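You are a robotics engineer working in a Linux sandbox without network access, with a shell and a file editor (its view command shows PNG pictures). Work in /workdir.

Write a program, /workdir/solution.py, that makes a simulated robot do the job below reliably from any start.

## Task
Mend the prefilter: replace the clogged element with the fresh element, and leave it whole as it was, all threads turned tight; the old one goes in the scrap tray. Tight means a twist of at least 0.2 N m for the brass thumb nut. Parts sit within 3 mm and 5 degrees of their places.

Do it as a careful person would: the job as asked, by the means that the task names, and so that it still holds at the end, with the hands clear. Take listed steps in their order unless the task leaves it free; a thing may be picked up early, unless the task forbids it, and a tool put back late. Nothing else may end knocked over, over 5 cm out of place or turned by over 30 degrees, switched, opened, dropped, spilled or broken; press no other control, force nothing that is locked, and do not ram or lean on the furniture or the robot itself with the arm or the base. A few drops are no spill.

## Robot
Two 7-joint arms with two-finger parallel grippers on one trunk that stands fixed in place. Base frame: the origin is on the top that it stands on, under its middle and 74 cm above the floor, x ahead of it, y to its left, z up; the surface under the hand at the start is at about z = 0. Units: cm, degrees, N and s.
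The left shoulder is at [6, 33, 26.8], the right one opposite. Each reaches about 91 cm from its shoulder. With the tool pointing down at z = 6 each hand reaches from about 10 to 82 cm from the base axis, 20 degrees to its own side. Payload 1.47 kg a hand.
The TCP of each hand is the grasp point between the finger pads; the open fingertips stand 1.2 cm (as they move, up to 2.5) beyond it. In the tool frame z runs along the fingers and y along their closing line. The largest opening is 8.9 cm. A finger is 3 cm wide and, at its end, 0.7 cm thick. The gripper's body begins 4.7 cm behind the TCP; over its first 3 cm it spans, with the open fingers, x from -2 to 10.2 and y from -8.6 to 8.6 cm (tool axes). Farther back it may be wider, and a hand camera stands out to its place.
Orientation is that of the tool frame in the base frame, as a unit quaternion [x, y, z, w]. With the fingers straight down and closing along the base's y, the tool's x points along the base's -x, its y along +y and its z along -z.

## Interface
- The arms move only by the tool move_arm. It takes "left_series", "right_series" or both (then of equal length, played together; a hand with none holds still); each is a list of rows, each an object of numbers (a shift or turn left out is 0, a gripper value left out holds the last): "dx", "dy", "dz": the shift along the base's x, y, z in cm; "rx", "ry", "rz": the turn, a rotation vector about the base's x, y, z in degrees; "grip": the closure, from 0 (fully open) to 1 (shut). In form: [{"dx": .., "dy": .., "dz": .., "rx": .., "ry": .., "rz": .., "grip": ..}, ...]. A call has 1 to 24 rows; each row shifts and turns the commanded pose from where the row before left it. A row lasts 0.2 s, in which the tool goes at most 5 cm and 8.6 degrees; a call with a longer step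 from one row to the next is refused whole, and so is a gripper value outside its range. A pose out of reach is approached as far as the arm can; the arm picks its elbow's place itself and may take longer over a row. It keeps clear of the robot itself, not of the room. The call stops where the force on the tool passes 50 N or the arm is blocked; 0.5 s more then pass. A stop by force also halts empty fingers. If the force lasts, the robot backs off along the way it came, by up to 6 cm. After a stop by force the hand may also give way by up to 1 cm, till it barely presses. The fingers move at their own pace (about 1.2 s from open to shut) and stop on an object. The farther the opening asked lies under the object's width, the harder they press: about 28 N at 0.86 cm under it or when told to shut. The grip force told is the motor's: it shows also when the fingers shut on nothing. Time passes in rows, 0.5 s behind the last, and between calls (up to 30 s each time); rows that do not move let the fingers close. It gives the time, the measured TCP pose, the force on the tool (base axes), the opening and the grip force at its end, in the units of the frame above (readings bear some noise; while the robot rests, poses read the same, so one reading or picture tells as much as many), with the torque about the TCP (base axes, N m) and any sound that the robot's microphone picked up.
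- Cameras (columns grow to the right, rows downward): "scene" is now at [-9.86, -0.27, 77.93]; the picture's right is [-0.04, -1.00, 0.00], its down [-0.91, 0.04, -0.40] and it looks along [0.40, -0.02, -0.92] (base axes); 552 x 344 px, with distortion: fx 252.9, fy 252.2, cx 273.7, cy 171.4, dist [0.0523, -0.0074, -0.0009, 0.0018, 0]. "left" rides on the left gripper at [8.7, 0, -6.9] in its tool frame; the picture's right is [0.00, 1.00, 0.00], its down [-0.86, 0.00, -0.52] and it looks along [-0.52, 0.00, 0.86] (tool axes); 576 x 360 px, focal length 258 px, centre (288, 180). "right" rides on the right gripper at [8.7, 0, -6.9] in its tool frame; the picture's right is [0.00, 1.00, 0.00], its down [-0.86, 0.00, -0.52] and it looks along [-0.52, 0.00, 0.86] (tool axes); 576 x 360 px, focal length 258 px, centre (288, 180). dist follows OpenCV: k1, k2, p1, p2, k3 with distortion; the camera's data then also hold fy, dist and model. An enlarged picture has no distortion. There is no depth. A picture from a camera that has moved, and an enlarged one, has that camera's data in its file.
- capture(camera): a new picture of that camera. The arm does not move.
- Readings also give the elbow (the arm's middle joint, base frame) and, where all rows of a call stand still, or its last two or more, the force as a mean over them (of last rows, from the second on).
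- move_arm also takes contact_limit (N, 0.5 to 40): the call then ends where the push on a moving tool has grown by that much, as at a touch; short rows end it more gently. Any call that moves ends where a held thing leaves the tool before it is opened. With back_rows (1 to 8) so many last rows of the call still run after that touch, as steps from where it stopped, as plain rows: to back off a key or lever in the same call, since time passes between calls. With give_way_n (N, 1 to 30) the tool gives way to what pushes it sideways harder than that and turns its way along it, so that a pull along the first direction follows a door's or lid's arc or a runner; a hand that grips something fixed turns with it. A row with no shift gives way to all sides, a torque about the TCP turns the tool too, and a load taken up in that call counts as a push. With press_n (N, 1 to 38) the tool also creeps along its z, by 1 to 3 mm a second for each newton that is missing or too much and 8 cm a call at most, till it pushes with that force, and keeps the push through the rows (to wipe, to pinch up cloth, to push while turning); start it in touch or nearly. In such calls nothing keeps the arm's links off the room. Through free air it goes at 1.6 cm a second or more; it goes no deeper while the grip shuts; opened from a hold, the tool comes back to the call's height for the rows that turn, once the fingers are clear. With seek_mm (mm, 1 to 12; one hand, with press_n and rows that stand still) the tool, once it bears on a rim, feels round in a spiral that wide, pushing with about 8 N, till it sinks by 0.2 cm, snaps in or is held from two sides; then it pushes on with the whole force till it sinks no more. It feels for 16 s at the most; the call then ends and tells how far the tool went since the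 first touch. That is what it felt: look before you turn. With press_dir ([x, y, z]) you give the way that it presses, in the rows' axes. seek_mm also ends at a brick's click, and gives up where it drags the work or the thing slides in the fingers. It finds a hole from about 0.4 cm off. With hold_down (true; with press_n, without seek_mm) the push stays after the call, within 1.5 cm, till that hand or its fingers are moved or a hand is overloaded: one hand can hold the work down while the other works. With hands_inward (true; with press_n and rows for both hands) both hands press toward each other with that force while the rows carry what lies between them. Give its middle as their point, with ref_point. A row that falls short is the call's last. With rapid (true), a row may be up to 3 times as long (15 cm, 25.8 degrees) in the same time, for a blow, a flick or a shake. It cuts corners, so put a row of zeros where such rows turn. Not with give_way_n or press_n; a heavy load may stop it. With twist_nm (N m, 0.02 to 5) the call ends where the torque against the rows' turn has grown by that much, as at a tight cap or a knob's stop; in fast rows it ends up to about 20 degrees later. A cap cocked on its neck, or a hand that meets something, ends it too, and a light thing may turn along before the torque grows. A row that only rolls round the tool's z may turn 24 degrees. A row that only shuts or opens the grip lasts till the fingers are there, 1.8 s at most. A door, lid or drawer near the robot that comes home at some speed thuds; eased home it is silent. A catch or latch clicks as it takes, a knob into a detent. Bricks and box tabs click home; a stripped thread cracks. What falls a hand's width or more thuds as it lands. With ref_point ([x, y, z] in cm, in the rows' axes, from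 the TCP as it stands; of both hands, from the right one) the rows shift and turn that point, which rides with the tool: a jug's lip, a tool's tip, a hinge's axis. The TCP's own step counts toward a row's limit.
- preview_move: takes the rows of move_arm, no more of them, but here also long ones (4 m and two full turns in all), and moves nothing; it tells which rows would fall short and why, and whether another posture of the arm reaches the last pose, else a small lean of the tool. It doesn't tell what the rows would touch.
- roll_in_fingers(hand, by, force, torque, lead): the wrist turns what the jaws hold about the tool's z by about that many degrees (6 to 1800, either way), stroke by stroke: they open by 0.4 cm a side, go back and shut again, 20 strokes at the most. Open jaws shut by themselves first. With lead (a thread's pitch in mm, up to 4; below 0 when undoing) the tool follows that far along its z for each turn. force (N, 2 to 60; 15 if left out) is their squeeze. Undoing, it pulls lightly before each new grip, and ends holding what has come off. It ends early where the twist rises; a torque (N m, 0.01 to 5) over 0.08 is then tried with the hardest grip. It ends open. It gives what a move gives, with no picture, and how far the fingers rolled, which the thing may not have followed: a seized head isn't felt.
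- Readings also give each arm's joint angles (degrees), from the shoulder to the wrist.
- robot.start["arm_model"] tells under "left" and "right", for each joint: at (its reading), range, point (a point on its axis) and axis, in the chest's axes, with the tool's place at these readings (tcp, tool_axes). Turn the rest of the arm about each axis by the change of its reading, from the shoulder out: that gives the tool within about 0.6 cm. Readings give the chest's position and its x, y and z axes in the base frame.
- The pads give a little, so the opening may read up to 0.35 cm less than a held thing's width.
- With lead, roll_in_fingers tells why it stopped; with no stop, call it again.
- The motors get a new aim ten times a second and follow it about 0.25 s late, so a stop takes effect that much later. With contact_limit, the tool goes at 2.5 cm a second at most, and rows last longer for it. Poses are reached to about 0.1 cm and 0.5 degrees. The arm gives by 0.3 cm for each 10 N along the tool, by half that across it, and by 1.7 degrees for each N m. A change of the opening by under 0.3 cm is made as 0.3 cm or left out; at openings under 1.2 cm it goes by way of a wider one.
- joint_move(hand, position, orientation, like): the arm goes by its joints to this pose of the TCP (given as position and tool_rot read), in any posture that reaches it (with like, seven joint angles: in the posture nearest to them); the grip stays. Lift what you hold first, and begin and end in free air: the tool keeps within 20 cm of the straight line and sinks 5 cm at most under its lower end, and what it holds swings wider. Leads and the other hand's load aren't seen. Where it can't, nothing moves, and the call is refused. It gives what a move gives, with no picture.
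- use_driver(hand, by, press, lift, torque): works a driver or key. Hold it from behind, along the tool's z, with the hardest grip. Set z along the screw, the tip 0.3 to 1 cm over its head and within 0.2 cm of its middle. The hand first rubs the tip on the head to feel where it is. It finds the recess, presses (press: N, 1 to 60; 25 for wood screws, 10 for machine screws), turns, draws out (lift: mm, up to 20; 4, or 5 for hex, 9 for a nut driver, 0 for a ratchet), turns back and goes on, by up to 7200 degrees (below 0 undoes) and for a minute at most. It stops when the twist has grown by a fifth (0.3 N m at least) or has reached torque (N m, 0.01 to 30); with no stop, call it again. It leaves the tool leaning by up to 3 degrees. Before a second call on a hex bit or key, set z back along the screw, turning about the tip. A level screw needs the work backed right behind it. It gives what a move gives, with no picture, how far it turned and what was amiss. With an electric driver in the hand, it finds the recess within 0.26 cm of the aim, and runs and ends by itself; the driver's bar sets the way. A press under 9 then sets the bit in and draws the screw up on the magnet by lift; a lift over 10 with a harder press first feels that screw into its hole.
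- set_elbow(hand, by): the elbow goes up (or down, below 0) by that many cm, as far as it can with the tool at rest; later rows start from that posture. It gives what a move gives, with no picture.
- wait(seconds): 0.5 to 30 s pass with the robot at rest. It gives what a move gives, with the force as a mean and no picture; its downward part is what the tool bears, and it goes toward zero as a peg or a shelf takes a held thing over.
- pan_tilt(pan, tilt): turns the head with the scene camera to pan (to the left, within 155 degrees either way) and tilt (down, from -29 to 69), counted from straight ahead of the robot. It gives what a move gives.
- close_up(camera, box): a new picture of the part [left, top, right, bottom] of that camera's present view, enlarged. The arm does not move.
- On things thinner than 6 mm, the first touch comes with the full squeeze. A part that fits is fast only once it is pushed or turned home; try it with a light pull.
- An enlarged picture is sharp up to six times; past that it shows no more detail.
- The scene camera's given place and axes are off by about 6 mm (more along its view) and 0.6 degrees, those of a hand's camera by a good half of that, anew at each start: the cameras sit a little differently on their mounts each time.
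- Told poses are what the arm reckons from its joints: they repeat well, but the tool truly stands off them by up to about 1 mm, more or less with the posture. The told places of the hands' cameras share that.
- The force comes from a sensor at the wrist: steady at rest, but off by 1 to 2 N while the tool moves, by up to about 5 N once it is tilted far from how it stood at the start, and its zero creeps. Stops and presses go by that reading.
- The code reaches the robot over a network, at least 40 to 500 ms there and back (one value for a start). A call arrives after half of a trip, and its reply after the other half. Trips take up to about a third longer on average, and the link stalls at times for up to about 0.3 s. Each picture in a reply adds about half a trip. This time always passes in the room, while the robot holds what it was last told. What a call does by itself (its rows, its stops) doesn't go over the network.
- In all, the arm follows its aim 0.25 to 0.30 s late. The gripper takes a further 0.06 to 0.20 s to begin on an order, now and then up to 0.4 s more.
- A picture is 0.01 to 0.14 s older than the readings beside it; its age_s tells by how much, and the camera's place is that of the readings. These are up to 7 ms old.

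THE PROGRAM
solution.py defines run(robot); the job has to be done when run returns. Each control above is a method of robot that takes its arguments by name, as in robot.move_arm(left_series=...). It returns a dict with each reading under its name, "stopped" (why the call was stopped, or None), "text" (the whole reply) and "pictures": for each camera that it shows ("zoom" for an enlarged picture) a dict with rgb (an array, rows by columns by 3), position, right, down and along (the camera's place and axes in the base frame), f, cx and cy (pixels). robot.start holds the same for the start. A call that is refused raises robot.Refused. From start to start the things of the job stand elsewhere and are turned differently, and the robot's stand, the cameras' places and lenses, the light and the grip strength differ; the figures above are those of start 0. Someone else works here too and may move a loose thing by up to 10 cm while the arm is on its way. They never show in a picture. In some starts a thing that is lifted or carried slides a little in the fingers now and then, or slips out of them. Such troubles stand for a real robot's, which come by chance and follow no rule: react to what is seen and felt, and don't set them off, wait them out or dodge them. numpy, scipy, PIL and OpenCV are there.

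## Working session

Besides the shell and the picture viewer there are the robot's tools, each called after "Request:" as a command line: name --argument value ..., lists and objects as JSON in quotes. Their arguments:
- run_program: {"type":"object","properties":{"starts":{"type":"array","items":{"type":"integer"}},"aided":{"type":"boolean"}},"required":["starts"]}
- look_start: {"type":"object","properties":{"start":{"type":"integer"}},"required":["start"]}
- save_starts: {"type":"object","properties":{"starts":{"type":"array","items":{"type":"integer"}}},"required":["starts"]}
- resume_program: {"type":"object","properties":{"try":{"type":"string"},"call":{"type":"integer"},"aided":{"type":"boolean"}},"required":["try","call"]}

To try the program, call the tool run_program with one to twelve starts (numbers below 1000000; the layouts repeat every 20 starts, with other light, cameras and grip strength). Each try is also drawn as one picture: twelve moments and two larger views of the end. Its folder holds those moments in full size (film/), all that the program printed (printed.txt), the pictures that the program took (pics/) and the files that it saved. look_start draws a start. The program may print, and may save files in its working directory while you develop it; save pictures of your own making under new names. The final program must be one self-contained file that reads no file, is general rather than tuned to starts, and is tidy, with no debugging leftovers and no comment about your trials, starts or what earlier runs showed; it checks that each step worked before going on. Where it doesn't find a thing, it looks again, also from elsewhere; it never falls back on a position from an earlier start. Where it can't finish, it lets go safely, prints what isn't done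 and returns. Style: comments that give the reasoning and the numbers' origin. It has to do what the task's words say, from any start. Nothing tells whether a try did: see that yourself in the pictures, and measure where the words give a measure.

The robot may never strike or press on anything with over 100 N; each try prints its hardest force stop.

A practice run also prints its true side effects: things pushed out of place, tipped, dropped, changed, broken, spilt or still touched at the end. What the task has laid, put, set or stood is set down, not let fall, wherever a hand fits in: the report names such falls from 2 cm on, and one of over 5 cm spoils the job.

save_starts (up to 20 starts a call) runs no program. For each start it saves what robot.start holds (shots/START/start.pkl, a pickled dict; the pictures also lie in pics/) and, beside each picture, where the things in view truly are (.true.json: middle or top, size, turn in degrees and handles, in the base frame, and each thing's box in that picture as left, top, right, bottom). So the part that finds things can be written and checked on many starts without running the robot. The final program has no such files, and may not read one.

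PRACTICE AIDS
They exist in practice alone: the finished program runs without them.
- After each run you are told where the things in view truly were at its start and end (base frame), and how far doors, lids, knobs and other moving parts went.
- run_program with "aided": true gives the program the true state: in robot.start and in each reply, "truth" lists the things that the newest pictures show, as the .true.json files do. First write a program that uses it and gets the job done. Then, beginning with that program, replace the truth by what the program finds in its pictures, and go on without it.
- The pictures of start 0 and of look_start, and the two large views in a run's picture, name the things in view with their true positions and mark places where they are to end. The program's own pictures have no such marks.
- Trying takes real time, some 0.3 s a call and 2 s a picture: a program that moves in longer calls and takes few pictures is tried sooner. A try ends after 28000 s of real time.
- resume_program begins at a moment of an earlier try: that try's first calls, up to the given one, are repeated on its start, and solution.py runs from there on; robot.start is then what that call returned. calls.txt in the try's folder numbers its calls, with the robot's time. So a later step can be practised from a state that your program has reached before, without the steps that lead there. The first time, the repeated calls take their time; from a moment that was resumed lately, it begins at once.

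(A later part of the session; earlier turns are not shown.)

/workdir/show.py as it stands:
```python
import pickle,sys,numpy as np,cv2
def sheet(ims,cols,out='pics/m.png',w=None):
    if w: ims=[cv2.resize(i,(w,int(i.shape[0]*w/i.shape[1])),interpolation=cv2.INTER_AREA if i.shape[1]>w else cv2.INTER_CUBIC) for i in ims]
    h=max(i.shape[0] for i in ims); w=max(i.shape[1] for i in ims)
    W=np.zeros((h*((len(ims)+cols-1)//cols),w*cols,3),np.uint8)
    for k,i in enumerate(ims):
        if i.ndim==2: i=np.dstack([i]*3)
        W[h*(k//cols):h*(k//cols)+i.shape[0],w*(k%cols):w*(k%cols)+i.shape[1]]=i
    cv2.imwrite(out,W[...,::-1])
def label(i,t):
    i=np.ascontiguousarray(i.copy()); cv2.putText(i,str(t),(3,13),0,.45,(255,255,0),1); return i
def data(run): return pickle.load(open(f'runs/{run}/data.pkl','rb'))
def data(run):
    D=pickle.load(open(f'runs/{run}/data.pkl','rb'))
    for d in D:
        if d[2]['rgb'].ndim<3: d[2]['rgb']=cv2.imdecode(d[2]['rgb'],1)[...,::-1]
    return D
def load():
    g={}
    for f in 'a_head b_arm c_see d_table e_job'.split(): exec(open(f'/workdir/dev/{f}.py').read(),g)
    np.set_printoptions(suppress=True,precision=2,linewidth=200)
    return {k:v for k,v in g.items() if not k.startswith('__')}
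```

Request:
run_program --starts '[0,3,10,1,12,13,14,15,16,17,18,19]' --aided true

```text
start 0: the program ran to its end; ended at 1005 s after 546 calls; force stops 0; side effects: none; picture: runs/020_start0/film.png
truly, at the start (base frame, cm): fresh element middle [31.3, 3.0, 2.5], turned 113.0 degrees; filter cover middle [26.5, 10.2, 7.7], turned -135.0 degrees; brass thumb nut middle [29.9, 13.6, 12.3], turned -135.0 degrees; brass thumb nut middle [23.1, 6.9, 12.3], turned -135.0 degrees; clogged element middle [26.5, 10.2, 6.5], turned -135.0 degrees; scrap top [17.3, -11.7, 0.4], turned -135.0 degrees; leaflet middle [65.2, 19.3, 13.3], turned -156.0 degrees; scrap tray middle [17.3, -11.7, 1.1], turned -135.0 degrees
truly, at the end (base frame, cm): fresh element middle [26.5, 10.2, 6.5], turned -156.0 degrees; filter cover middle [26.5, 10.3, 7.7], turned -135.0 degrees; brass thumb nut middle [29.9, 13.6, 12.3], turned -59.0 degrees; brass thumb nut middle [23.1, 6.9, 12.3], turned -8.0 degrees; clogged element middle [17.3, -11.2, 2.9], turned -137.0 degrees; scrap top [17.3, -11.6, 0.4], turned -135.0 degrees; scrap tray middle [17.3, -11.6, 1.1], turned -135.0 degrees

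start 3: the program ran to its end; ended at 737 s after 466 calls; force stops 0; side effects: none; picture: runs/020_start3/film.png
truly, at the start (base frame, cm): fresh element middle [32.2, 0.4, 2.5], turned -172.0 degrees; filter cover middle [26.5, 10.2, 7.7], turned -135.0 degrees; brass thumb nut middle [29.9, 13.6, 12.3], turned -135.0 degrees; brass thumb nut middle [23.1, 6.9, 12.3], turned -135.0 degrees; clogged element middle [26.5, 10.2, 6.5], turned -135.0 degrees; scrap top [17.3, -11.7, 0.4], turned -135.0 degrees; leaflet middle [55.4, 2.8, 13.3], turned -135.0 degrees; scrap tray middle [17.3, -11.7, 1.1], turned -135.0 degrees
truly, at the end (base frame, cm): fresh element middle [26.5, 10.2, 6.5], turned 126.0 degrees; filter cover middle [26.6, 10.3, 7.7], turned -135.0 degrees; brass thumb nut middle [29.9, 13.6, 12.3], turned -20.0 degrees; brass thumb nut middle [23.1, 6.9, 12.3], turned 18.0 degrees; clogged element middle [17.3, -11.4, 2.9], turned -137.0 degrees; scrap top [17.3, -11.7, 0.4], turned -135.0 degrees; scrap tray middle [17.3, -11.7, 1.1], turned -135.0 degrees; leaflet middle [55.4, 2.8, 13.3], turned -135.0 degrees

start 10: the program ran to its end; ended at 296 s after 157 calls; force stops 0; side effects: sf nut is still touched; picture: runs/020_start10/film.png
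truly, at the start (base frame, cm): fresh element middle [11.3, 10.2, 2.5], turned 146.0 degrees; filter cover middle [33.6, 17.3, 7.7], turned -135.0 degrees; brass thumb nut middle [37.0, 20.7, 12.3], turned -135.0 degrees; brass thumb nut middle [30.2, 13.9, 12.3], turned -135.0 degrees; clogged element middle [33.6, 17.3, 6.5], turned -135.0 degrees; scrap top [24.4, -4.6, 0.4], turned -135.0 degrees; leaflet middle [56.4, 13.6, 13.3], turned -149.0 degrees; scrap tray middle [24.4, -4.6, 1.1], turned -135.0 degrees
truly, at the end (base frame, cm): fresh element middle [11.3, 10.2, 2.5], turned 146.0 degrees; filter cover middle [33.6, 17.3, 7.7], turned -135.0 degrees; brass thumb nut middle [37.0, 20.8, 14.4], turned -39.0 degrees; brass thumb nut middle [21.2, 9.5, 0.9], turned -25.0 degrees; clogged element middle [33.6, 17.3, 6.5], turned -135.0 degrees; scrap top [24.4, -4.6, 0.4], turned -135.0 degrees; leaflet middle [56.4, 13.6, 13.3], turned -149.0 degrees; scrap tray middle [24.4, -4.6, 1.1], turned -135.0 degrees
in go_over
    raise Trouble("a place is out of reach")
<run_path>.Trouble: a place is out of reach

start 1: the program ran to its end; ended at 502 s after 284 calls; force stops 0; side effects: none; picture: runs/020_start1/film.png
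truly, at the start (base frame, cm): fresh element middle [19.2, 19.4, 2.5], turned 123.0 degrees; filter cover middle [26.5, 10.2, 7.7], turned -135.0 degrees; brass thumb nut middle [29.9, 13.6, 12.3], turned -135.0 degrees; brass thumb nut middle [23.1, 6.9, 12.3], turned -135.0 degrees; clogged element middle [26.5, 10.2, 6.5], turned -135.0 degrees; scrap top [17.3, -11.7, 0.4], turned -135.0 degrees; scrap tray middle [17.3, -11.7, 1.1], turned -135.0 degrees; leaflet middle [66.2, 17.5, 13.3], turned -120.0 degrees
truly, at the end (base frame, cm): fresh element middle [22.5, -1.8, 1.6], turned 127.0 degrees; filter cover middle [26.5, 10.2, 7.7], turned -135.0 degrees; brass thumb nut middle [29.6, 25.3, 0.9], turned -118.0 degrees; brass thumb nut middle [23.1, 6.9, 12.3], turned 71.0 degrees; clogged element middle [17.4, -11.5, 2.9], turned -138.0 degrees; scrap top [17.3, -11.6, 0.4], turned -135.0 degrees; leaflet middle [66.2, 17.5, 13.3], turned -120.0 degrees; scrap tray middle [17.3, -11.6, 1.1], turned -135.0 degrees
ped in row 5 (right hand): the held thing left the tool; the commanded pose is now the measured one

start 12: the program ran to its end; ended at 747 s after 464 calls; force stops 0; side effects: none; picture: runs/020_start12/film.png
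truly, at the start (base frame, cm): fresh element middle [12.1, 1.3, 2.5], turned 31.0 degrees; filter cover middle [26.5, 10.3, 7.7], turned -135.0 degrees; brass thumb nut middle [29.9, 13.6, 12.3], turned -135.0 degrees; brass thumb nut middle [23.1, 6.9, 12.3], turned -135.0 degrees; clogged element middle [26.5, 10.3, 6.5], turned -135.0 degrees; scrap top [17.3, -11.7, 0.4], turned -135.0 degrees; leaflet middle [51.0, 1.1, 13.3], turned -138.0 degrees; scrap tray middle [17.3, -11.7, 1.1], turned -135.0 degrees
truly, at the end (base frame, cm): fresh element middle [26.6, 10.3, 6.5], turned 76.0 degrees; filter cover middle [26.5, 10.3, 7.7], turned -135.0 degrees; brass thumb nut middle [29.9, 13.6, 12.3], turned -79.0 degrees; brass thumb nut middle [23.1, 6.9, 12.3], turned 49.0 degrees; clogged element middle [17.6, -11.6, 2.9], turned -138.0 degrees; scrap top [17.3, -11.7, 0.4], turned -135.0 degrees; scrap tray middle [17.3, -11.7, 1.1], turned -135.0 degrees; leaflet middle [51.0, 1.1, 13.3], turned -138.0 degrees

start 13: the program ran to its end; ended at 724 s after 452 calls; force stops 0; side effects: none; picture: runs/020_start13/film.png
truly, at the start (base frame, cm): fresh element middle [37.7, 16.0, 2.5], turned 89.0 degrees; filter cover middle [26.5, 10.2, 7.7], turned -135.0 degrees; brass thumb nut middle [29.9, 13.6, 12.3], turned -135.0 degrees; brass thumb nut middle [23.1, 6.9, 12.3], turned -135.0 degrees; clogged element middle [26.5, 10.2, 6.5], turned -135.0 degrees; scrap top [21.1, -6.0, 0.4], turned 110.0 degrees; scrap tray middle [21.1, -6.0, 1.1], turned 110.0 degrees; leaflet middle [65.3, 15.3, 13.3], turned -139.0 degrees
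truly, at the end (base frame, cm): fresh element middle [26.5, 10.3, 6.5], turned 92.0 degrees; filter cover middle [26.4, 10.3, 7.7], turned -135.0 degrees; brass thumb nut middle [29.9, 13.6, 12.3], turned 16.0 degrees; brass thumb nut middle [23.1, 6.9, 12.3], turned -48.0 degrees; clogged element middle [20.8, -6.0, 2.9], turned -138.0 degrees; scrap top [21.1, -5.9, 0.4], turned 110.0 degrees; scrap tray middle [21.1, -5.9, 1.1], turned 110.0 degrees

start 14: the program ran to its end; ended at 857 s after 470 calls; force stops 0; side effects: none; picture: runs/020_start14/film.png
truly, at the start (base frame, cm): fresh element middle [13.0, 13.1, 2.5], turned 52.0 degrees; filter cover middle [26.5, 10.2, 7.7], turned -135.0 degrees; brass thumb nut middle [29.9, 13.6, 12.3], turned -135.0 degrees; brass thumb nut middle [23.1, 6.9, 12.3], turned -135.0 degrees; clogged element middle [26.5, 10.2, 6.5], turned -135.0 degrees; scrap top [17.3, -11.7, 0.4], turned -135.0 degrees; leaflet middle [64.6, 16.9, 13.3], turned -123.0 degrees; scrap tray middle [17.3, -11.7, 1.1], turned -135.0 degrees
truly, at the end (base frame, cm): fresh element middle [26.5, 10.2, 6.5], turned 39.0 degrees; filter cover middle [26.5, 10.2, 7.7], turned -135.0 degrees; brass thumb nut middle [29.9, 13.6, 12.3], turned 178.0 degrees; brass thumb nut middle [23.1, 6.9, 12.3], turned -41.0 degrees; clogged element middle [17.4, -11.6, 2.9], turned -137.0 degrees; scrap top [17.3, -11.7, 0.4], turned -135.0 degrees; scrap tray middle [17.3, -11.7, 1.1], turned -135.0 degrees

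start 15: the program ran to its end; ended at 318 s after 157 calls; force stops 0; side effects: sf clogged is still touched; picture: runs/020_start15/film.png
truly, at the start (base frame, cm): fresh element middle [19.3, 12.0, 2.5], turned -70.0 degrees; filter cover middle [23.0, 6.7, 7.7], turned -135.0 degrees; brass thumb nut middle [26.4, 10.1, 12.3], turned -135.0 degrees; brass thumb nut middle [19.6, 3.3, 12.3], turned -135.0 degrees; clogged element middle [23.0, 6.7, 6.5], turned -135.0 degrees; scrap top [13.8, -15.2, 0.4], turned -135.0 degrees; leaflet middle [49.8, 6.3, 13.3], turned -130.0 degrees
truly, at the end (base frame, cm): fresh element middle [19.3, 12.0, 2.5], turned -70.0 degrees; filter cover middle [28.9, 26.1, 3.7], turned -135.0 degrees; brass thumb nut middle [32.4, 17.7, 0.9], turned -102.0 degrees; brass thumb nut middle [24.0, -7.2, 0.9], turned -25.0 degrees; clogged element middle [13.7, -15.4, 4.5], turned -135.0 degrees; scrap top [13.8, -15.2, 0.4], turned -135.0 degrees; scrap tray middle [13.8, -15.2, 1.1], turned -135.0 degrees; leaflet middle [49.8, 6.3, 13.3], turned -130.0 degrees
nd): the arm was blocked (forearm on something outside); the commanded pose is now the measured one

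start 16: the program ran to its end; ended at 837 s after 492 calls; force stops 0; side effects: none; picture: runs/020_start16/film.png
truly, at the start (base frame, cm): fresh element middle [32.7, 2.3, 2.5], turned -5.0 degrees; filter cover middle [23.0, 6.7, 7.7], turned -135.0 degrees; brass thumb nut middle [26.4, 10.1, 12.3], turned -135.0 degrees; brass thumb nut middle [19.6, 3.3, 12.3], turned -135.0 degrees; scrap top [12.7, -6.8, 0.4], turned -43.0 degrees; leaflet middle [57.1, 4.5, 13.3], turned -139.0 degrees; scrap tray middle [12.7, -6.8, 1.1], turned -43.0 degrees
truly, at the end (base frame, cm): fresh element middle [23.0, 6.7, 6.5], turned -49.0 degrees; filter cover middle [23.0, 6.7, 7.7], turned -136.0 degrees; brass thumb nut middle [26.4, 10.1, 12.3], turned 49.0 degrees; brass thumb nut middle [19.6, 3.3, 12.3], turned 91.0 degrees; clogged element middle [13.0, -6.6, 2.9], turned -172.0 degrees; scrap top [12.7, -6.8, 0.4], turned -43.0 degrees; scrap tray middle [12.7, -6.8, 1.1], turned -43.0 degrees; leaflet middle [57.1, 4.5, 13.3], turned -139.0 degrees

start 17: the program ran to its end; ended at 340 s after 155 calls; force stops 0; side effects: none; picture: runs/020_start17/film.png
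truly, at the start (base frame, cm): fresh element middle [19.1, 15.4, 2.5], turned -136.0 degrees; filter cover middle [26.5, 10.2, 7.7], turned -135.0 degrees; brass thumb nut middle [29.9, 13.6, 12.3], turned -135.0 degrees; brass thumb nut middle [23.1, 6.9, 12.3], turned -135.0 degrees; clogged element middle [26.5, 10.2, 6.5], turned -135.0 degrees; scrap top [18.7, -6.6, 0.4], turned 45.0 degrees; leaflet middle [59.7, 10.3, 13.3], turned -139.0 degrees
truly, at the end (base frame, cm): fresh element middle [19.1, 15.4, 2.5], turned -136.0 degrees; filter cover middle [28.1, 28.3, 3.7], turned -135.0 degrees; brass thumb nut middle [37.5, 19.6, 0.9], turned -119.0 degrees; brass thumb nut middle [32.1, -0.5, 0.9], turned -120.0 degrees; clogged element middle [25.8, 1.2, 1.6], turned 140.0 degrees; scrap top [18.7, -6.6, 0.4], turned 45.0 degrees; scrap tray middle [18.7, -6.6, 1.1], turned 45.0 degrees; leaflet middle [59.7, 10.3, 13.3], turned -139.0 degrees
ped in row 6 (right hand): the held thing left the tool; the commanded pose is now the measured one

start 18: the program ran to its end; ended at 377 s after 200 calls; force stops 0; side effects: none; picture: runs/020_start18/film.png
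truly, at the start (base frame, cm): fresh element middle [30.4, -3.7, 2.5], turned -151.0 degrees; filter cover middle [26.5, 10.2, 7.7], turned -135.0 degrees; brass thumb nut middle [29.9, 13.6, 12.3], turned -135.0 degrees; brass thumb nut middle [23.1, 6.9, 12.3], turned -135.0 degrees; clogged element middle [26.5, 10.2, 6.5], turned -135.0 degrees; scrap top [17.3, -11.7, 0.4], turned -135.0 degrees; leaflet middle [60.9, 18.6, 13.3], turned -123.0 degrees; scrap tray middle [17.3, -11.7, 1.1], turned -135.0 degrees
truly, at the end (base frame, cm): fresh element middle [26.5, 10.3, 6.5], turned -155.0 degrees; filter cover middle [3.6, 20.8, 2.4], turned -169.0 degrees; brass thumb nut middle [35.9, 21.2, 0.9], turned -105.0 degrees; brass thumb nut middle [36.6, 2.4, 0.9], turned -106.0 degrees; clogged element middle [17.0, -11.8, 2.9], turned -137.0 degrees; scrap top [17.3, -11.6, 0.4], turned -135.0 degrees; scrap tray middle [17.3, -11.6, 1.1], turned -135.0 degrees
in go_over
    raise Trouble("a place is out of reach")
<run_path>.Trouble: a place is out of reach

start 19: the program ran to its end; ended at 695 s after 446 calls; force stops 0; side effects: none; picture: runs/020_start19/film.png
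truly, at the start (base frame, cm): fresh element middle [27.4, 19.3, 2.5], turned 139.0 degrees; filter cover middle [30.1, 13.8, 7.7], turned -135.0 degrees; brass thumb nut middle [33.4, 17.2, 12.3], turned -135.0 degrees; brass thumb nut middle [26.7, 10.4, 12.3], turned -135.0 degrees; clogged element middle [30.1, 13.8, 6.5], turned -135.0 degrees; scrap top [20.9, -8.1, 0.4], turned -135.0 degrees; scrap tray middle [20.9, -8.1, 1.1], turned -135.0 degrees
truly, at the end (base frame, cm): fresh element middle [30.1, 13.8, 6.5], turned 88.0 degrees; filter cover middle [30.1, 13.8, 7.7], turned -135.0 degrees; brass thumb nut middle [33.5, 17.2, 12.3], turned -70.0 degrees; brass thumb nut middle [26.7, 10.4, 12.3], turned -4.0 degrees; clogged element middle [21.3, -8.2, 2.9], turned -140.0 degrees; scrap top [20.9, -8.1, 0.4], turned -135.0 degrees; scrap tray middle [20.9, -8.1, 1.1], turned -135.0 degrees
```

```bash
cd /workdir; f(){ grep -v "sight\|settle" runs/020_start$1/log.txt | cut -c1-${2:-170}; }; f 0 330 | grep "TOL\|tight\|in_hand\|elbow"; echo; f 1 | sed -n '/MARK fresh/,$p' | grep -v rise; echo; f 15 | tail -8; echo; f 17 | tail -6;  echo; f 18 | sed -n '/MARK cover back/,$p'; f 10 | tail -5
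```

```text
  66  160.6 in_hand nut 1 [0.04 0.02] (true [0.03 0.02 2.09] 0)
 109  287.2 in_hand nut 2 [0.10 0.02] (true [0.02 -0.02 2.02] 0)
 113  294.2    ! set_elbow right hand out of reach, approached as far as the arm can: row 1
 113  294.2 elbow [48.00 33.00 18.00 82.00 -11.00 67.00 21.00] [48.00 33.00 18.00 82.00 -11.00 67.00 21.00] [-0.09 0.07 0.09]
 127  315.5 in_hand cover [0.17 0.02] (true [0.04 0.05 5.16] 0)
 142  340.7 in_hand clogged element [0.24 0.03] (true [0.05 0.10 3.23] 0)
 146  346.9    ! set_elbow right hand out of reach, approached as far as the arm can: row 1
 146  346.9 elbow [46.00 -48.00 14.00 158.00 11.00 69.00 4.00] [59.00 -47.00 4.00 159.00 2.00 68.00 13.00] [-0.04 0.07 0.01]
 180  389.9 in_hand fresh element [0.16 0.03] (true [0.06 0.02 3.14] 0)
 212  448.6 TOL fresh element (0.10 0 0.03 0.80) (0.10 90 0.02 1.30) (0.16 0 0.01 0.40) (0.16 90 1.47 0.90) (0.22 0 1.47 0.40) (0.22 90 1.56 0.70)
 213  448.6 in_hand fresh element [-0.75 0.01] (true [0.06 0.06 3.14] 1)
 235  477.6 in_hand cover [0.02 0.02] (true [-0.03 0.05 5.04] 0)
 270  546.1 TOL cover (0.10 0 0.52 0.40) (0.10 90 0.06 0.90) (0.16 0 2.40 0.40) (0.16 90 2.33 0.50)
 272  546.1 in_hand cover [0.02 0.02] (true [-0.01 0.08 5.09] 0)
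 296  584.0 in_hand nut 1 [0.16 0.02] (true [0.00 0.03 2.16] 0)
 318  616.1 TOL nut 1 (0.10 0 0.68 0.40) (0.10 90 0.72 0.60) (0.16 0 1.66 0.60) (0.16 90 1.02 4.60)
 319  616.1 in_hand nut 1 [0.59 0.02] (true [0.06 0.04 2.57] 0)
 363  715.1    ! set_elbow right hand out of reach, approached as far as the arm can: row 1
 363  715.1 elbow [42.00 35.00 27.00 82.00 -16.00 68.00 40.00] [51.00 33.00 14.00 82.00 -8.00 66.00 35.00] [0.08 -0.04 -0.06]
 378  737.1    ! set_elbow right hand out of reach, approached as far as the arm can: row 1
 378  737.1 elbow [32.00 16.00 34.00 109.00 -10.00 58.00 -70.00] [32.00 16.00 34.00 109.00 -10.00 58.00 -70.00] [0.10 -0.03 -0.01]
 379  737.1 in_hand nut 2 [-0.04 0.02] (true [-0.05 -0.05 2.07] 0)
 443  863.3 tight [0.06 0.06 0.08 0.09 0.09 0.10 0.10 0.13 0.13 0.17] ((29.90 13.60 12.30) -57.00 0) ((26.50 10.30 7.70) -135.00 0) -0.01
 463  890.1 tight [0.11 0.12 0.23 0.31 0.37 0.30 0.27 0.22 0.23 0.17] ((23.10 6.90 12.30) -4.00 0) ((26.50 10.30 7.70) -135.00 0) 0.05
 483  916.9 tight [0.33 0.38 0.32 0.29 0.24 0.20 0.18 0.14 0.08 0.16] ((29.90 13.60 12.30) -58.00 0) ((26.50 10.30 7.70) -135.00 0) -0.02
 503  943.6 tight [0.15 0.11 0.06 0.23 0.35 0.34 0.27 0.29 0.25 0.23] ((23.10 6.90 12.30) -6.00 0) ((26.50 10.30 7.70) -135.00 0) -0.02
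 523  972.9 tight [0.27 0.38 0.38 0.29 0.30 0.26 0.18 0.18 0.12 0.13] ((29.90 13.60 12.30) -59.00 0) ((26.50 10.30 7.70) -135.00 0) -0.05
 543  999.9 tight [0.20 0.15 0.11 0.12 0.28 0.31 0.29 0.28 0.22 0.23] ((23.10 6.90 12.30) -8.00 0) ((26.50 10.30 7.70) -135.00 0) 0.04

 159  323.8 MARK fresh
 160  323.8 go_over [19.17 19.21] phi 45.84 room 3.49 z 17.30 2
 163  329.1    ! set_elbow right hand out of reach, approached as far as the arm can: row 1
 163  329.1 elbow [49.00 18.00 30.00 106.00 -10.00 59.00 37.00] [49.00 18.00 30.00 106.00 -10.00 59.00 37.00] [0.05 -0.02 0.06]
 165  330.5 discs (([19.26 19.37] 1.59 0.90 False))
 167  331.8 discs (([19.24 19.36] 1.58 0.71 False))
 174  341.1 grip fresh element 3.12 [0.70 0.40 0.40] [16.00]
 175  341.1 go_over [26.50 10.14] phi 49.59 room 3.00 z 20.40 2
 178  344.3 held (([26.89 10.64] 1.48 0.34 False))
 178  344.3 in_hand fresh element [0.67 0.05] (true [0.09 -0.06 3.68] 0)
 180  346.8 MARK insert fresh element
 181  348.7 insert fresh element True [0.01 0.04 2.36] [0.90 0.40 0.80]
 183  351.0 MARK cover back
 184  351.0 go_over [40.06 8.61] phi 44.95 room 4.00 z 17.30 2
 188  355.4 bars ((0.75 [40.10 8.79] 44) (0.58 [39.96 8.79] 48))
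 190  357.1 bars ((0.76 [40.14 8.69] 44) (0.61 [39.86 8.83] 48))
 192  357.1 holes (([36.67 5.25] 0.38 0.84 False) ([43.49 12.06] 0.37 0.81 False))
 196  363.3 grip cover 2.80 [1.00 0.50 0.30] [26.90]
 197  363.3 go_over [26.50 10.14] phi 44.95 room 3.69 z 23.50 2
 201  366.8 holes (([23.14 6.71] 0.37 0.84 False) ([29.90 13.47] 0.37 0.74 False))
 201  366.8 in_hand cover [0.03 -0.01] (true [0.10 -0.08 5.07] 0)
 202  368.5 MARK insert cover
 204  376.7 insert cover True [0.02 -0.04 0.07] [0.90 0.60 -1.20]
 206  379.3 MARK nut back
 207  379.3 go_over [32.15 -0.72] phi 65.99 room 3.40 z 17.30 2
 211  383.6 discs (([32.13 -0.75] 1.31 0.85 True))
 213  385.0 discs (([32.19 -0.75] 1.31 0.78 True))
 216  389.9 grip nut 1 2.60 [0.80 0.40 0.30] [28.10]
 217  389.9 go_over [23.10 6.75] phi 143.73 room 1.69 z 17.80 2
 220  394.5 held (([23.03 6.78] 1.30 0.63 True))
 220  394.5 in_hand nut 1 [0.05 -0.01] (true [0.00 0.08 2.14] 1)
 225  398.9 MARK insert nut 1
 226  401.6 insert nut 1 True [0.02 -0.01 0.63] [0.80 1.10 0.60]
 265  482.8 MARK nut back
 266  482.8 go_over [35.97 21.09] phi 31.01 room 3.84 z 17.30 2
 268  486.2    ! set_elbow right hand out of reach, approached as far as the arm can: row 1
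 268  486.2 elbow [40.00 35.00 28.00 82.00 -17.00 68.00 40.00] [49.00 33.00 16.00 82.00 -9.00 66.00 36.00] [0.10 -0.02 -0.06]
 270  487.9 discs (([35.94 21.06] 1.34 0.87 False))
 272  489.5 discs (([35.96 20.99] 1.30 0.86 True))
 279  497.9 grip nut 2 2.52 [1.00 0.50 -0.20] [28.10]
 280  497.9 go_over [29.90 13.54] phi 139.82 room 1.69 z 17.80 2
 281  499.7    ! move_arm stopped in row 5 (right hand): the held thing left the tool; the commanded pose is now the measured one
 283  501.3 end ((fresh element (22.50 -1.80 1.60) 89) (filter cover (26.50 10.20 7.70) 0) (brass thumb nut (29.60 25.30 0.90) 0) (brass thumb nut (23.10 6.90 12.30) 0) (

 148  309.8 in_hand clogged element [0.17 0.01] (true [0.04 -0.05 3.15] 0)
 149  309.8 go_over [13.55 -15.15] phi 52.07 room 7.93 z 20.40 2
 152  313.8 tray [13.55 -15.15] ([13.90 -15.20] 45.00 True)
 153  313.8 go_over [13.55 -15.15] phi 52.07 room 7.93 z 20.40 2
 154  316.3    ! move_arm the right forearm leant on something, up to 66 N | hardest press of base, trunk or arm so far: 57 N | stops so far: 1 | stopped in row 5 (right 
 154  316.3 ~~^^^^^ /   File "solution.py", line 861, in run /     Job(robot).do() /     ~~~~~~~~~~~~~^^ /   File "solution.py", line 841, in do /     self.set_down(tray.
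 155  317.9    ! wait the right forearm leant on something, up to 31 N | hardest press of base, trunk or arm so far: 57 N | stops so far: 1
 156  317.9 end ((fresh element (19.30 12.00 2.50) 0) (filter cover (28.90 26.10 3.70) 0) (brass thumb nut (32.40 17.70 0.90) 0) (brass thumb nut (24.00 -7.20 0.90) 0) (c

 149  333.7 held (([26.54 10.44] 1.58 0.53 True))
 149  333.7 in_hand clogged element [0.08 0.03] (true [-0.02 0.03 3.12] 0)
 150  333.7 go_over [18.55 -6.35] phi 49.78 room 3.35 z 20.40 2
 152  337.6    ! move_arm heard: thud | stopped in row 6 (right hand): the held thing left the tool; the commanded pose is now the measured one
 152  337.6 b(robot).do() /     ~~~~~~~~~~~~~^^ /   File "solution.py", line 839, in do /     self.go_over(tray.xy, 6.0, self.opening(self.old), self.roll_choices(tray.xy
 154  339.3 end ((fresh element (19.10 15.40 2.50) 0) (filter cover (28.10 28.30 3.70) 0) (brass thumb nut (37.50 19.60 0.90) 0) (brass thumb nut (32.10 -0.50 0.90) 0) (c

 179  362.1 MARK cover back
 180  362.1 go_over [13.05 13.30] phi 45.00 room 4.72 z 17.30 2
 184  366.7 bars ((0.76 [12.95 13.34] 44) (0.66 [12.95 13.34] 48))
 186  368.7 bars ((0.43 [8.51 16.32] 40) (0.39 [9.07 17.02] 44))
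 187  368.7 go_over [12.95 13.34] phi 44.00 room 4.81 z 17.30 2
 191  372.8 bars ((0.58 [-0.31 -0.20] 0) (0.47 [4.59 4.42] 8))
 197  372.8 Traceback (most recent call last): /   File "solution.py", line 924, in run /     _run(spy) /     ~~~~^^^^^ /   File "solution.py", line 861, in run /     Job
 199  376.2 end ((fresh element (26.50 10.30 6.50) 0) (filter cover (3.60 20.80 2.40) 90) (brass thumb nut (35.90 21.20 0.90) 0) (brass thumb nut (36.60 2.40 0.90) 0) (cl
 108  278.6 unscrew -9.96 14 [-5.80 -4.70 -5.50 -7.40 -6.30 -4.90 -6.30 -5.50 -5.20 -6.80 -7.50 -6.80 -7.00 -0.60] 2.56 [58.90 32.40 1.40 82.70 -0.50 64.90 -90.70] -0.04
 109  278.6 held (([36.87 20.83] 1.29 0.58 True))
 109  278.6 in_hand nut 2 [0.09 0.00] (true [-0.05 0.03 2.17] 0)
 154  278.6 Traceback (most recent call last): /   File "solution.py", line 924, in run /     _run(spy) /     ~~~~^^^^^ /   File "solution.py", line 861, in run /     Job
 156  294.8 end ((fresh element (11.30 10.20 2.50) 0) (filter cover (33.60 17.30 7.70) 0) (brass thumb nut (37.00 20.80 14.40) 0) (brass thumb nut (21.20 9.50 0.90) 0) (c
```

```bash
cd /workdir; python3 -c "
from show import *; import glob
ims=[label(d[2]['rgb'],'18:%d'%d[0]) for d in data('020_start18') if d[0]>=184]
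ims+=[label(d[2]['rgb'],'15:%d'%d[0]) for d in data('020_start15')[-1:]]
ims+=[label(d[2]['rgb'],'1:%d'%d[0]) for d in data('020_start1') if d[0] in (178,283)]
ims+=[cv2.imread(sorted(glob.glob('runs/020_start15/film/*'))[-1])[...,::-1]]
sheet(ims,3,w=480)"; grep -h "in_hand" runs/020_start*/log.txt | awk '{$1="";$2="";$3=""; print}' | sed 's/element//; s/(true//' | sort | awk '{k=$1; if($1=="nut"){$2=""}; $1=""; a[k]=a[k] "|" $0} END{for(k in a) print k, a[k]}' | sed 's/0\././g; s/  */ /g' | cut -c1-1500; grep -v "sight\|settle" runs/020_start15/log.txt | grep "elbow\|leant" | cut -c1-400
```

```text
nut | [-.03 -.00] [-.09 .03 2.09] 0)| [-.03 .01] [-.01 -.03 2.13] 0)| [-.04 .01] [.02 -.01 2.03] 0)| [-.06 .00] [-.08 -.00 2.15] 1)| [-.06 .02] [-.06 .04 2.10] 0)| [.00 .01] [-.10 .06 2.03] 0)| [.01 -.01] [-.01 .00 2.09] 0)| [.01 .01] [-.00 .01 2.10] 0)| [.01 .03] [-.06 .02 2.13] 1)| [.02 -.01] [.02 .12 2.16] 0)| [.03 -.00] [.06 .00 2.16] 0)| [.03 .00] [-.03 .05 2.14] 0)| [.04 -.00] [.04 .04 2.11] 0)| [.04 .02] [.03 .02 2.09] 0)| [.05 -.01] [.00 .08 2.14] 1)| [.06 .01] [.01 .05 2.19] 0)| [.08 -.01] [.03 .07 2.20] 0)| [.08 .01] [.03 -.03 2.13] 0)| [.08 .02] [-.02 .05 2.08] 0)| [.16 .02] [.00 .03 2.16] 0)| [.59 .02] [.06 .04 2.57] 0)| [-.02 .00] [-.08 .06 2.12] 0)| [-.03 .01] [-.09 .10 2.06] 1)| [-.04 .00] [-.05 .02 2.09] 0)| [-.04 .02] [-.05 -.05 2.07] 0)| [-.06 -.01] [.05 -.01 2.06] 1)| [-.06 .01] [-.09 .06 2.04] 0)| [-.06 .02] [-.07 .02 2.04] 0)| [-.06 .02] [-.16 -.03 2.07] 0)| [-.07 .00] [.05 -.03 2.08] 0)| [-.08 .01] [-.07 -.03 2.03] 0)| [-.11 -.01] [.03 .05 2.02] 0)| [-.20 .01] [-.06 .00 1.98] 0)| [.01 .00] [.03 -.05 2.09] 0)| [.03 .03] [-.08 .01 2.21] 0)| [.04 .02] [.04 .03 2.12] 0)| [.07 .00] [-.02 .03 2.09] 0)| [.08 -.01] [.08 -.00 2.11] 0)| [.09 .00] [-.05 .03 2.17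] 0)| [.10 .02] [.02 -.02 2.02] 0)
clogged | [.01 .01] [.05 .10 3.06] 0)| [.08 .03] [-.02 .03 3.12] 0)| [.12 .02] [.07 .02 3.11] 0)| [.14 -.01] [.01 -.02 3.20] 0)| [.17 -.00] [.07 .03 3.15] 0)| [.17 -.01] [.22 -.05 3.07] 0)| [.17 .01] [-.03 -.04 3.11] 0)| [.17 .01] [.04 -.05 3.15] 0)| [.17 .02] [.06 -.03 3.12] 0)| [.20 .02] [.07 .10 3.16] 0)| [.24 .03] [.05 .10 3.23] 0)
fresh | [-.03 .01] [-.01 -.02 3.04] 0)| [-.06 .01] [.00 .07 3.08] 0)| [-.09 .01] [-.12 .01 3.14] 0)| [-.09 .02] [-.18 .04 3.16] 0)| [-.75 .01] [.06 .06 3.14] 1)| [.02 .00] [.06 -.03 3.12] 0)| [.14 -.01] [-.11 -.02 3.21] 1)| [.16 .00] [-.01 .02 3.18] 0)| [.16 .03] [.06 .02 3.14] 0)| [.67 .05] [.09 -.06 3.68] 0)
cover | [-.00 -.00] [-.05 -.04 5.09] 0)| [-.00 .01] [.02 .08 5.06] 0)| [-.02 .01] [.04 -.00 4.99] 0)| [-.02 .01] [.07 .03 5.08] 0)| [-.04 .00] [-.01 -.07 4.92] 1)| [-.04 .00] [.04 .04 5.05] 0)| [.01 .02] [-.02 .03 5.06] 0)| [.02 -.00] [-.00 -.01 5.06] 0)| [.02 .02] [-.01 .08 5.09] 0)| [.02 .02] [-.03 .05 5.04] 0)| [.03 -.01] [.10 -.08 5.07] 0)| [.04 -.01] [-.02 .02 5.12] 0)| [.06 .01] [.04 -.04 5.09] 1)| [.07 .02] [-.04 -.02 5.15] 0)| [.08 -.01] [.05 -.06 5.06] 0)| [.08 .02] [.04 .10 5.15] 0)| [.09 .01] [.04 .02 5.04] 0)| [.12 -.01] [.13 .02 5.08] 0)| [.15 .02] [.13 .11 5.15] 0)| [.17 .02] [.04 .05 5.16] 0)
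 154  316.3    ! move_arm the right forearm leant on something, up to 66 N | hardest press of base, trunk or arm so far: 57 N | stops so far: 1 | stopped in row 5 (right hand): the arm was blocked (forearm on something outside); the commanded pose is now the measured one
 155  317.9    ! wait the right forearm leant on something, up to 31 N | hardest press of base, trunk or arm so far: 57 N | stops so far: 1
```

View /workdir/pics/m.png

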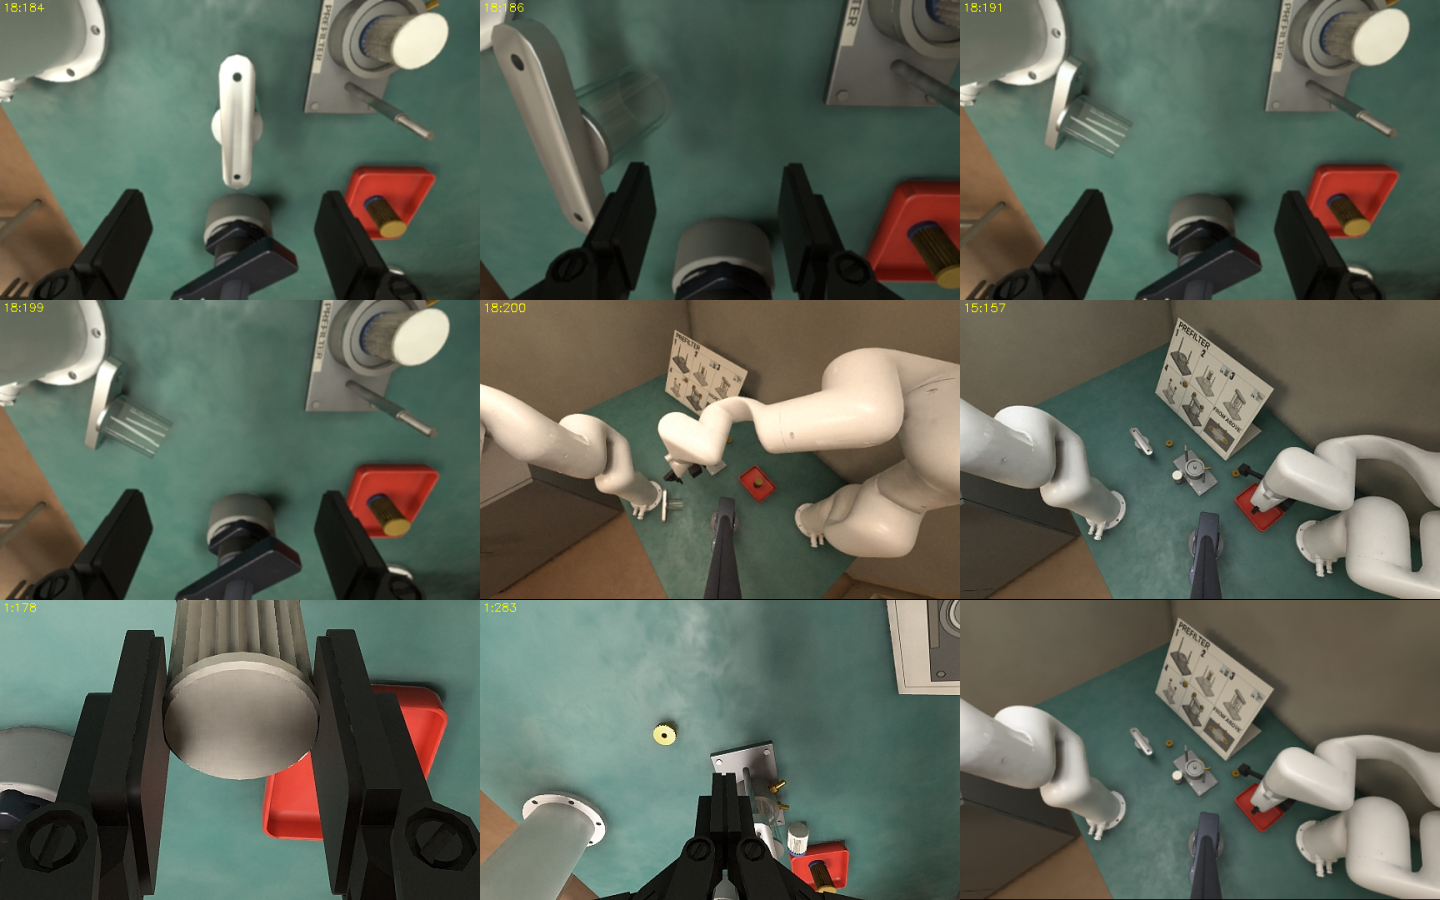

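```bash
cd /workdir && ls && cat build.sh && wc -l dev/*.py && cat dev/a_head.py dev/b_arm.py
```

```text
__pycache__
build.sh
dev
mont.py
ortho.py
pics
runs
shots
show.py
solution.py
start0
t1.py
t2.py
t3.py
t4.py
t5.py
tab.py
#!/bin/sh
cat dev/a_head.py dev/b_arm.py dev/c_see.py dev/d_table.py dev/e_job.py $1 dev/z_debug.py > solution.py; python3 -m py_compile solution.py
   72 dev/a_head.py
  115 dev/b_arm.py
  214 dev/c_see.py
   64 dev/d_table.py
    5 dev/e1.py
   24 dev/e2.py
   25 dev/e3.py
   15 dev/e4.py
  396 dev/e_job.py
   45 dev/lib.py
   58 dev/lib2.py
   65 dev/probe.py
   70 dev/z_debug.py
 1168 total
import copy
import math
from typing import NamedTuple

import cv2
import numpy as np
from scipy.optimize import least_squares
from scipy.spatial.transform import Rotation

OPEN = 8.88
SHOULDER = {"left": np.array([6.0, 33.0]), "right": np.array([6.0, -33.0])}
DOWN = Rotation.from_quat([0, 1, 0, 0])
WRIST_RANGE = 105.0
STROKE = 161.0

STUD_SPAN = 9.6
STUD_TOP = 12.8
BAR_TOP = 11.4
SOCKET_FLOOR = 4.0
HOLE_RADIUS = 0.34
PITCH = 0.1
TRAY_HALF = (6.5, 5.0)
TRAY_RIM = 2.2
TRAY_FLOOR = 0.4


class Kind(NamedTuple):
    height: float
    radius: float
    half_length: float
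    above: float
    squeeze: float


NUT = Kind(1.8, 1.29, 0.0, 1.2, 0.0)
COVER = Kind(7.4, 1.4, 5.0, 1.3, 0.0)
ELEMENT = Kind(5.0, 1.58, 0.0, 0.6, 2.6)
NUT_TOP = BAR_TOP + NUT.height


class Trouble(Exception):
    """A step did not go as planned."""


def wrap(angle):
    return (angle + 180.0) % 360.0 - 180.0


def unit(angle):
    return np.array([math.cos(math.radians(angle)), math.sin(math.radians(angle))])


def bearing(vector):
    return math.degrees(math.atan2(vector[1], vector[0]))


def apart(a, b):
    return math.hypot(a[0] - b[0], a[1] - b[1])


def at(xy, z):
    return np.array([xy[0], xy[1], z], float)


def attitude(phi, lean=0.0):
    return Rotation.from_euler("yz", [lean, phi - 180.0], degrees=True) * DOWN


def closure(opening):
    return float(np.clip(1.0 - opening / OPEN, 0.0, 1.0))


class Hand:
    def __init__(self, robot, side):
        self.robot, self.side, self.now = robot, side, robot.start
        self.aim, self.aim_rot = self.pos, self.rot

    def read(self, key):
        return np.array(self.now[f"{self.side}_{key}"], float)

    pos = property(lambda self: self.read("position"))
    rot = property(lambda self: Rotation.from_quat(self.read("tool_rot")))
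    force = property(lambda self: self.read("wrist_force"))
    width = property(lambda self: float(self.read("gripper_width")))
    joints = property(lambda self: self.read("joint angles"))

    def outward(self, xy):
        return bearing(np.asarray(xy)[:2] - SHOULDER[self.side])

    @property
    def phi(self):
        roll = self.joints[6] * (1 if self.side == "left" else -1)
        rough = self.outward(self.pos) + roll
        return rough + wrap(bearing(self.aim_rot.apply([0, 1, 0])) + 90.0 - rough)

    @property
    def lean(self):
        return math.degrees(math.asin(np.clip(self.aim_rot.apply([1, 0, 0])[2], -1, 1)))

    def call(self, name, **args):
        self.now = getattr(self.robot, name)(**args)
        return self.now

    def play(self, rows, **options):
        for first in range(0, len(rows), 24):
            part = rows[first:first + 24]
            self.call("move_arm", **{f"{self.side}_series": part}, **options)
            for row in part:
                self.aim = self.aim + [row.get(k, 0.0) for k in ("dx", "dy", "dz")]
                turn = [row.get(k, 0.0) for k in ("rx", "ry", "rz")]
                self.aim_rot = Rotation.from_rotvec(turn, degrees=True) * self.aim_rot
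            self.resync()
            if self.now["stopped"]:
                break
        return self.now["stopped"]

    def resync(self):
        give = 0.08 + 0.035 * np.linalg.norm(self.force) * (not self.now["stopped"])
        self.aim = np.clip(self.aim, self.pos - give, self.pos + give)
        off = (self.aim_rot * self.rot.inv()).as_rotvec(degrees=True)
        off = np.where(abs(off) > 1.0, 0.0, np.clip(off, -0.4, 0.4))
        self.aim_rot = Rotation.from_rotvec(off, degrees=True) * self.rot

    def rows(self, waypoints, step=4.0, turn=7.5):
        rows, start, last = [], (self.aim, self.phi, self.lean), self.aim_rot
        for goal in waypoints:
            shift, dphi, dlean = (b - a for a, b in zip(start, goal))
            count = max(1, math.ceil(np.linalg.norm(shift) / step), math.ceil(math.hypot(dphi, dlean) / turn))
            for k in range(1, count + 1):
                rot = attitude(start[1] + dphi * k / count, start[2] + dlean * k / count)
                rows.append(as_row(shift / count, rot * last.inv()))
                last = rot
            start = goal
        return rows

    def move(self, pos=None, phi=None, lean=0.0, step=4.0, opening=None, **options):
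        pos = self.aim.copy() if pos is None else np.asarray(pos, float)
        rows = self.rows([(pos, self.phi if phi is None else phi, lean)], step)
        if opening is not None:
            rows[0]["grip"] = closure(opening)
        stopped = self.play(rows, **options)
        if stopped or np.linalg.norm(self.pos - pos) > 0.6:
            raise Trouble(stopped or "a pose is out of reach")

    def settle(self, pos, phi):
        for _ in range(4):
            shift, turn = pos - self.pos, attitude(phi) * self.rot.inv()
            LOG("    settle", shift, math.degrees(turn.magnitude()))
            if apart(pos, self.pos) < 0.035 and math.degrees(turn.magnitude()) < 0.3:
                return
            self.play([as_row(shift, turn)])

    def feel_to(self, z, limit=4.0, step=0.2):
        count = max(1, math.ceil(abs(z - self.aim[2]) / step))
        return self.play([{"dz": float(z - self.aim[2]) / count}] * count, contact_limit=limit)

    def grip(self, opening):
        self.play([{"grip": closure(opening)}])

    def reaches(self, waypoints):
        rows = self.rows(waypoints, 8.0, 25.0)
        return "every row is in reach" in self.robot.preview_move(**{f"{self.side}_series": rows})["text"]

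    def upright_posture(self, pos, phi):
        upper, fore = 29.77, 35.2
        out, up = np.linalg.norm(pos[:2] - SHOULDER[self.side]) - 7.6, pos[2] - 2.1
        span, line = math.hypot(out, up), math.degrees(math.atan2(out, up))
        corner = lambda a, b: math.degrees(math.acos(np.clip((a * a + span * span - b * b) / (2 * a * span), -1, 1)))
        shoulder = line - corner(upper, fore) - 10.16
        elbow = line + corner(fore, upper) + 12.7 - shoulder
        mirror = -1 if self.side == "left" else 1
        azimuth = self.outward(pos)
        return [mirror * azimuth, shoulder, 0.0, elbow, 0.0, 180 - shoulder - elbow, mirror * wrap(azimuth - phi)]

    def repose(self, pos, phi):
        pos = np.asarray(pos, float)
        self.call("joint_move", hand=self.side, position=pos.tolist(),
                  orientation=attitude(phi).as_quat().tolist(), like=self.upright_posture(pos, phi))
        self.aim, self.aim_rot = pos, attitude(phi)
        self.resync()


def as_row(shift, turn):
    values = [*shift, *turn.as_rotvec(degrees=True)]
    return dict(zip(("dx", "dy", "dz", "rx", "ry", "rz"), map(float, values)))
```

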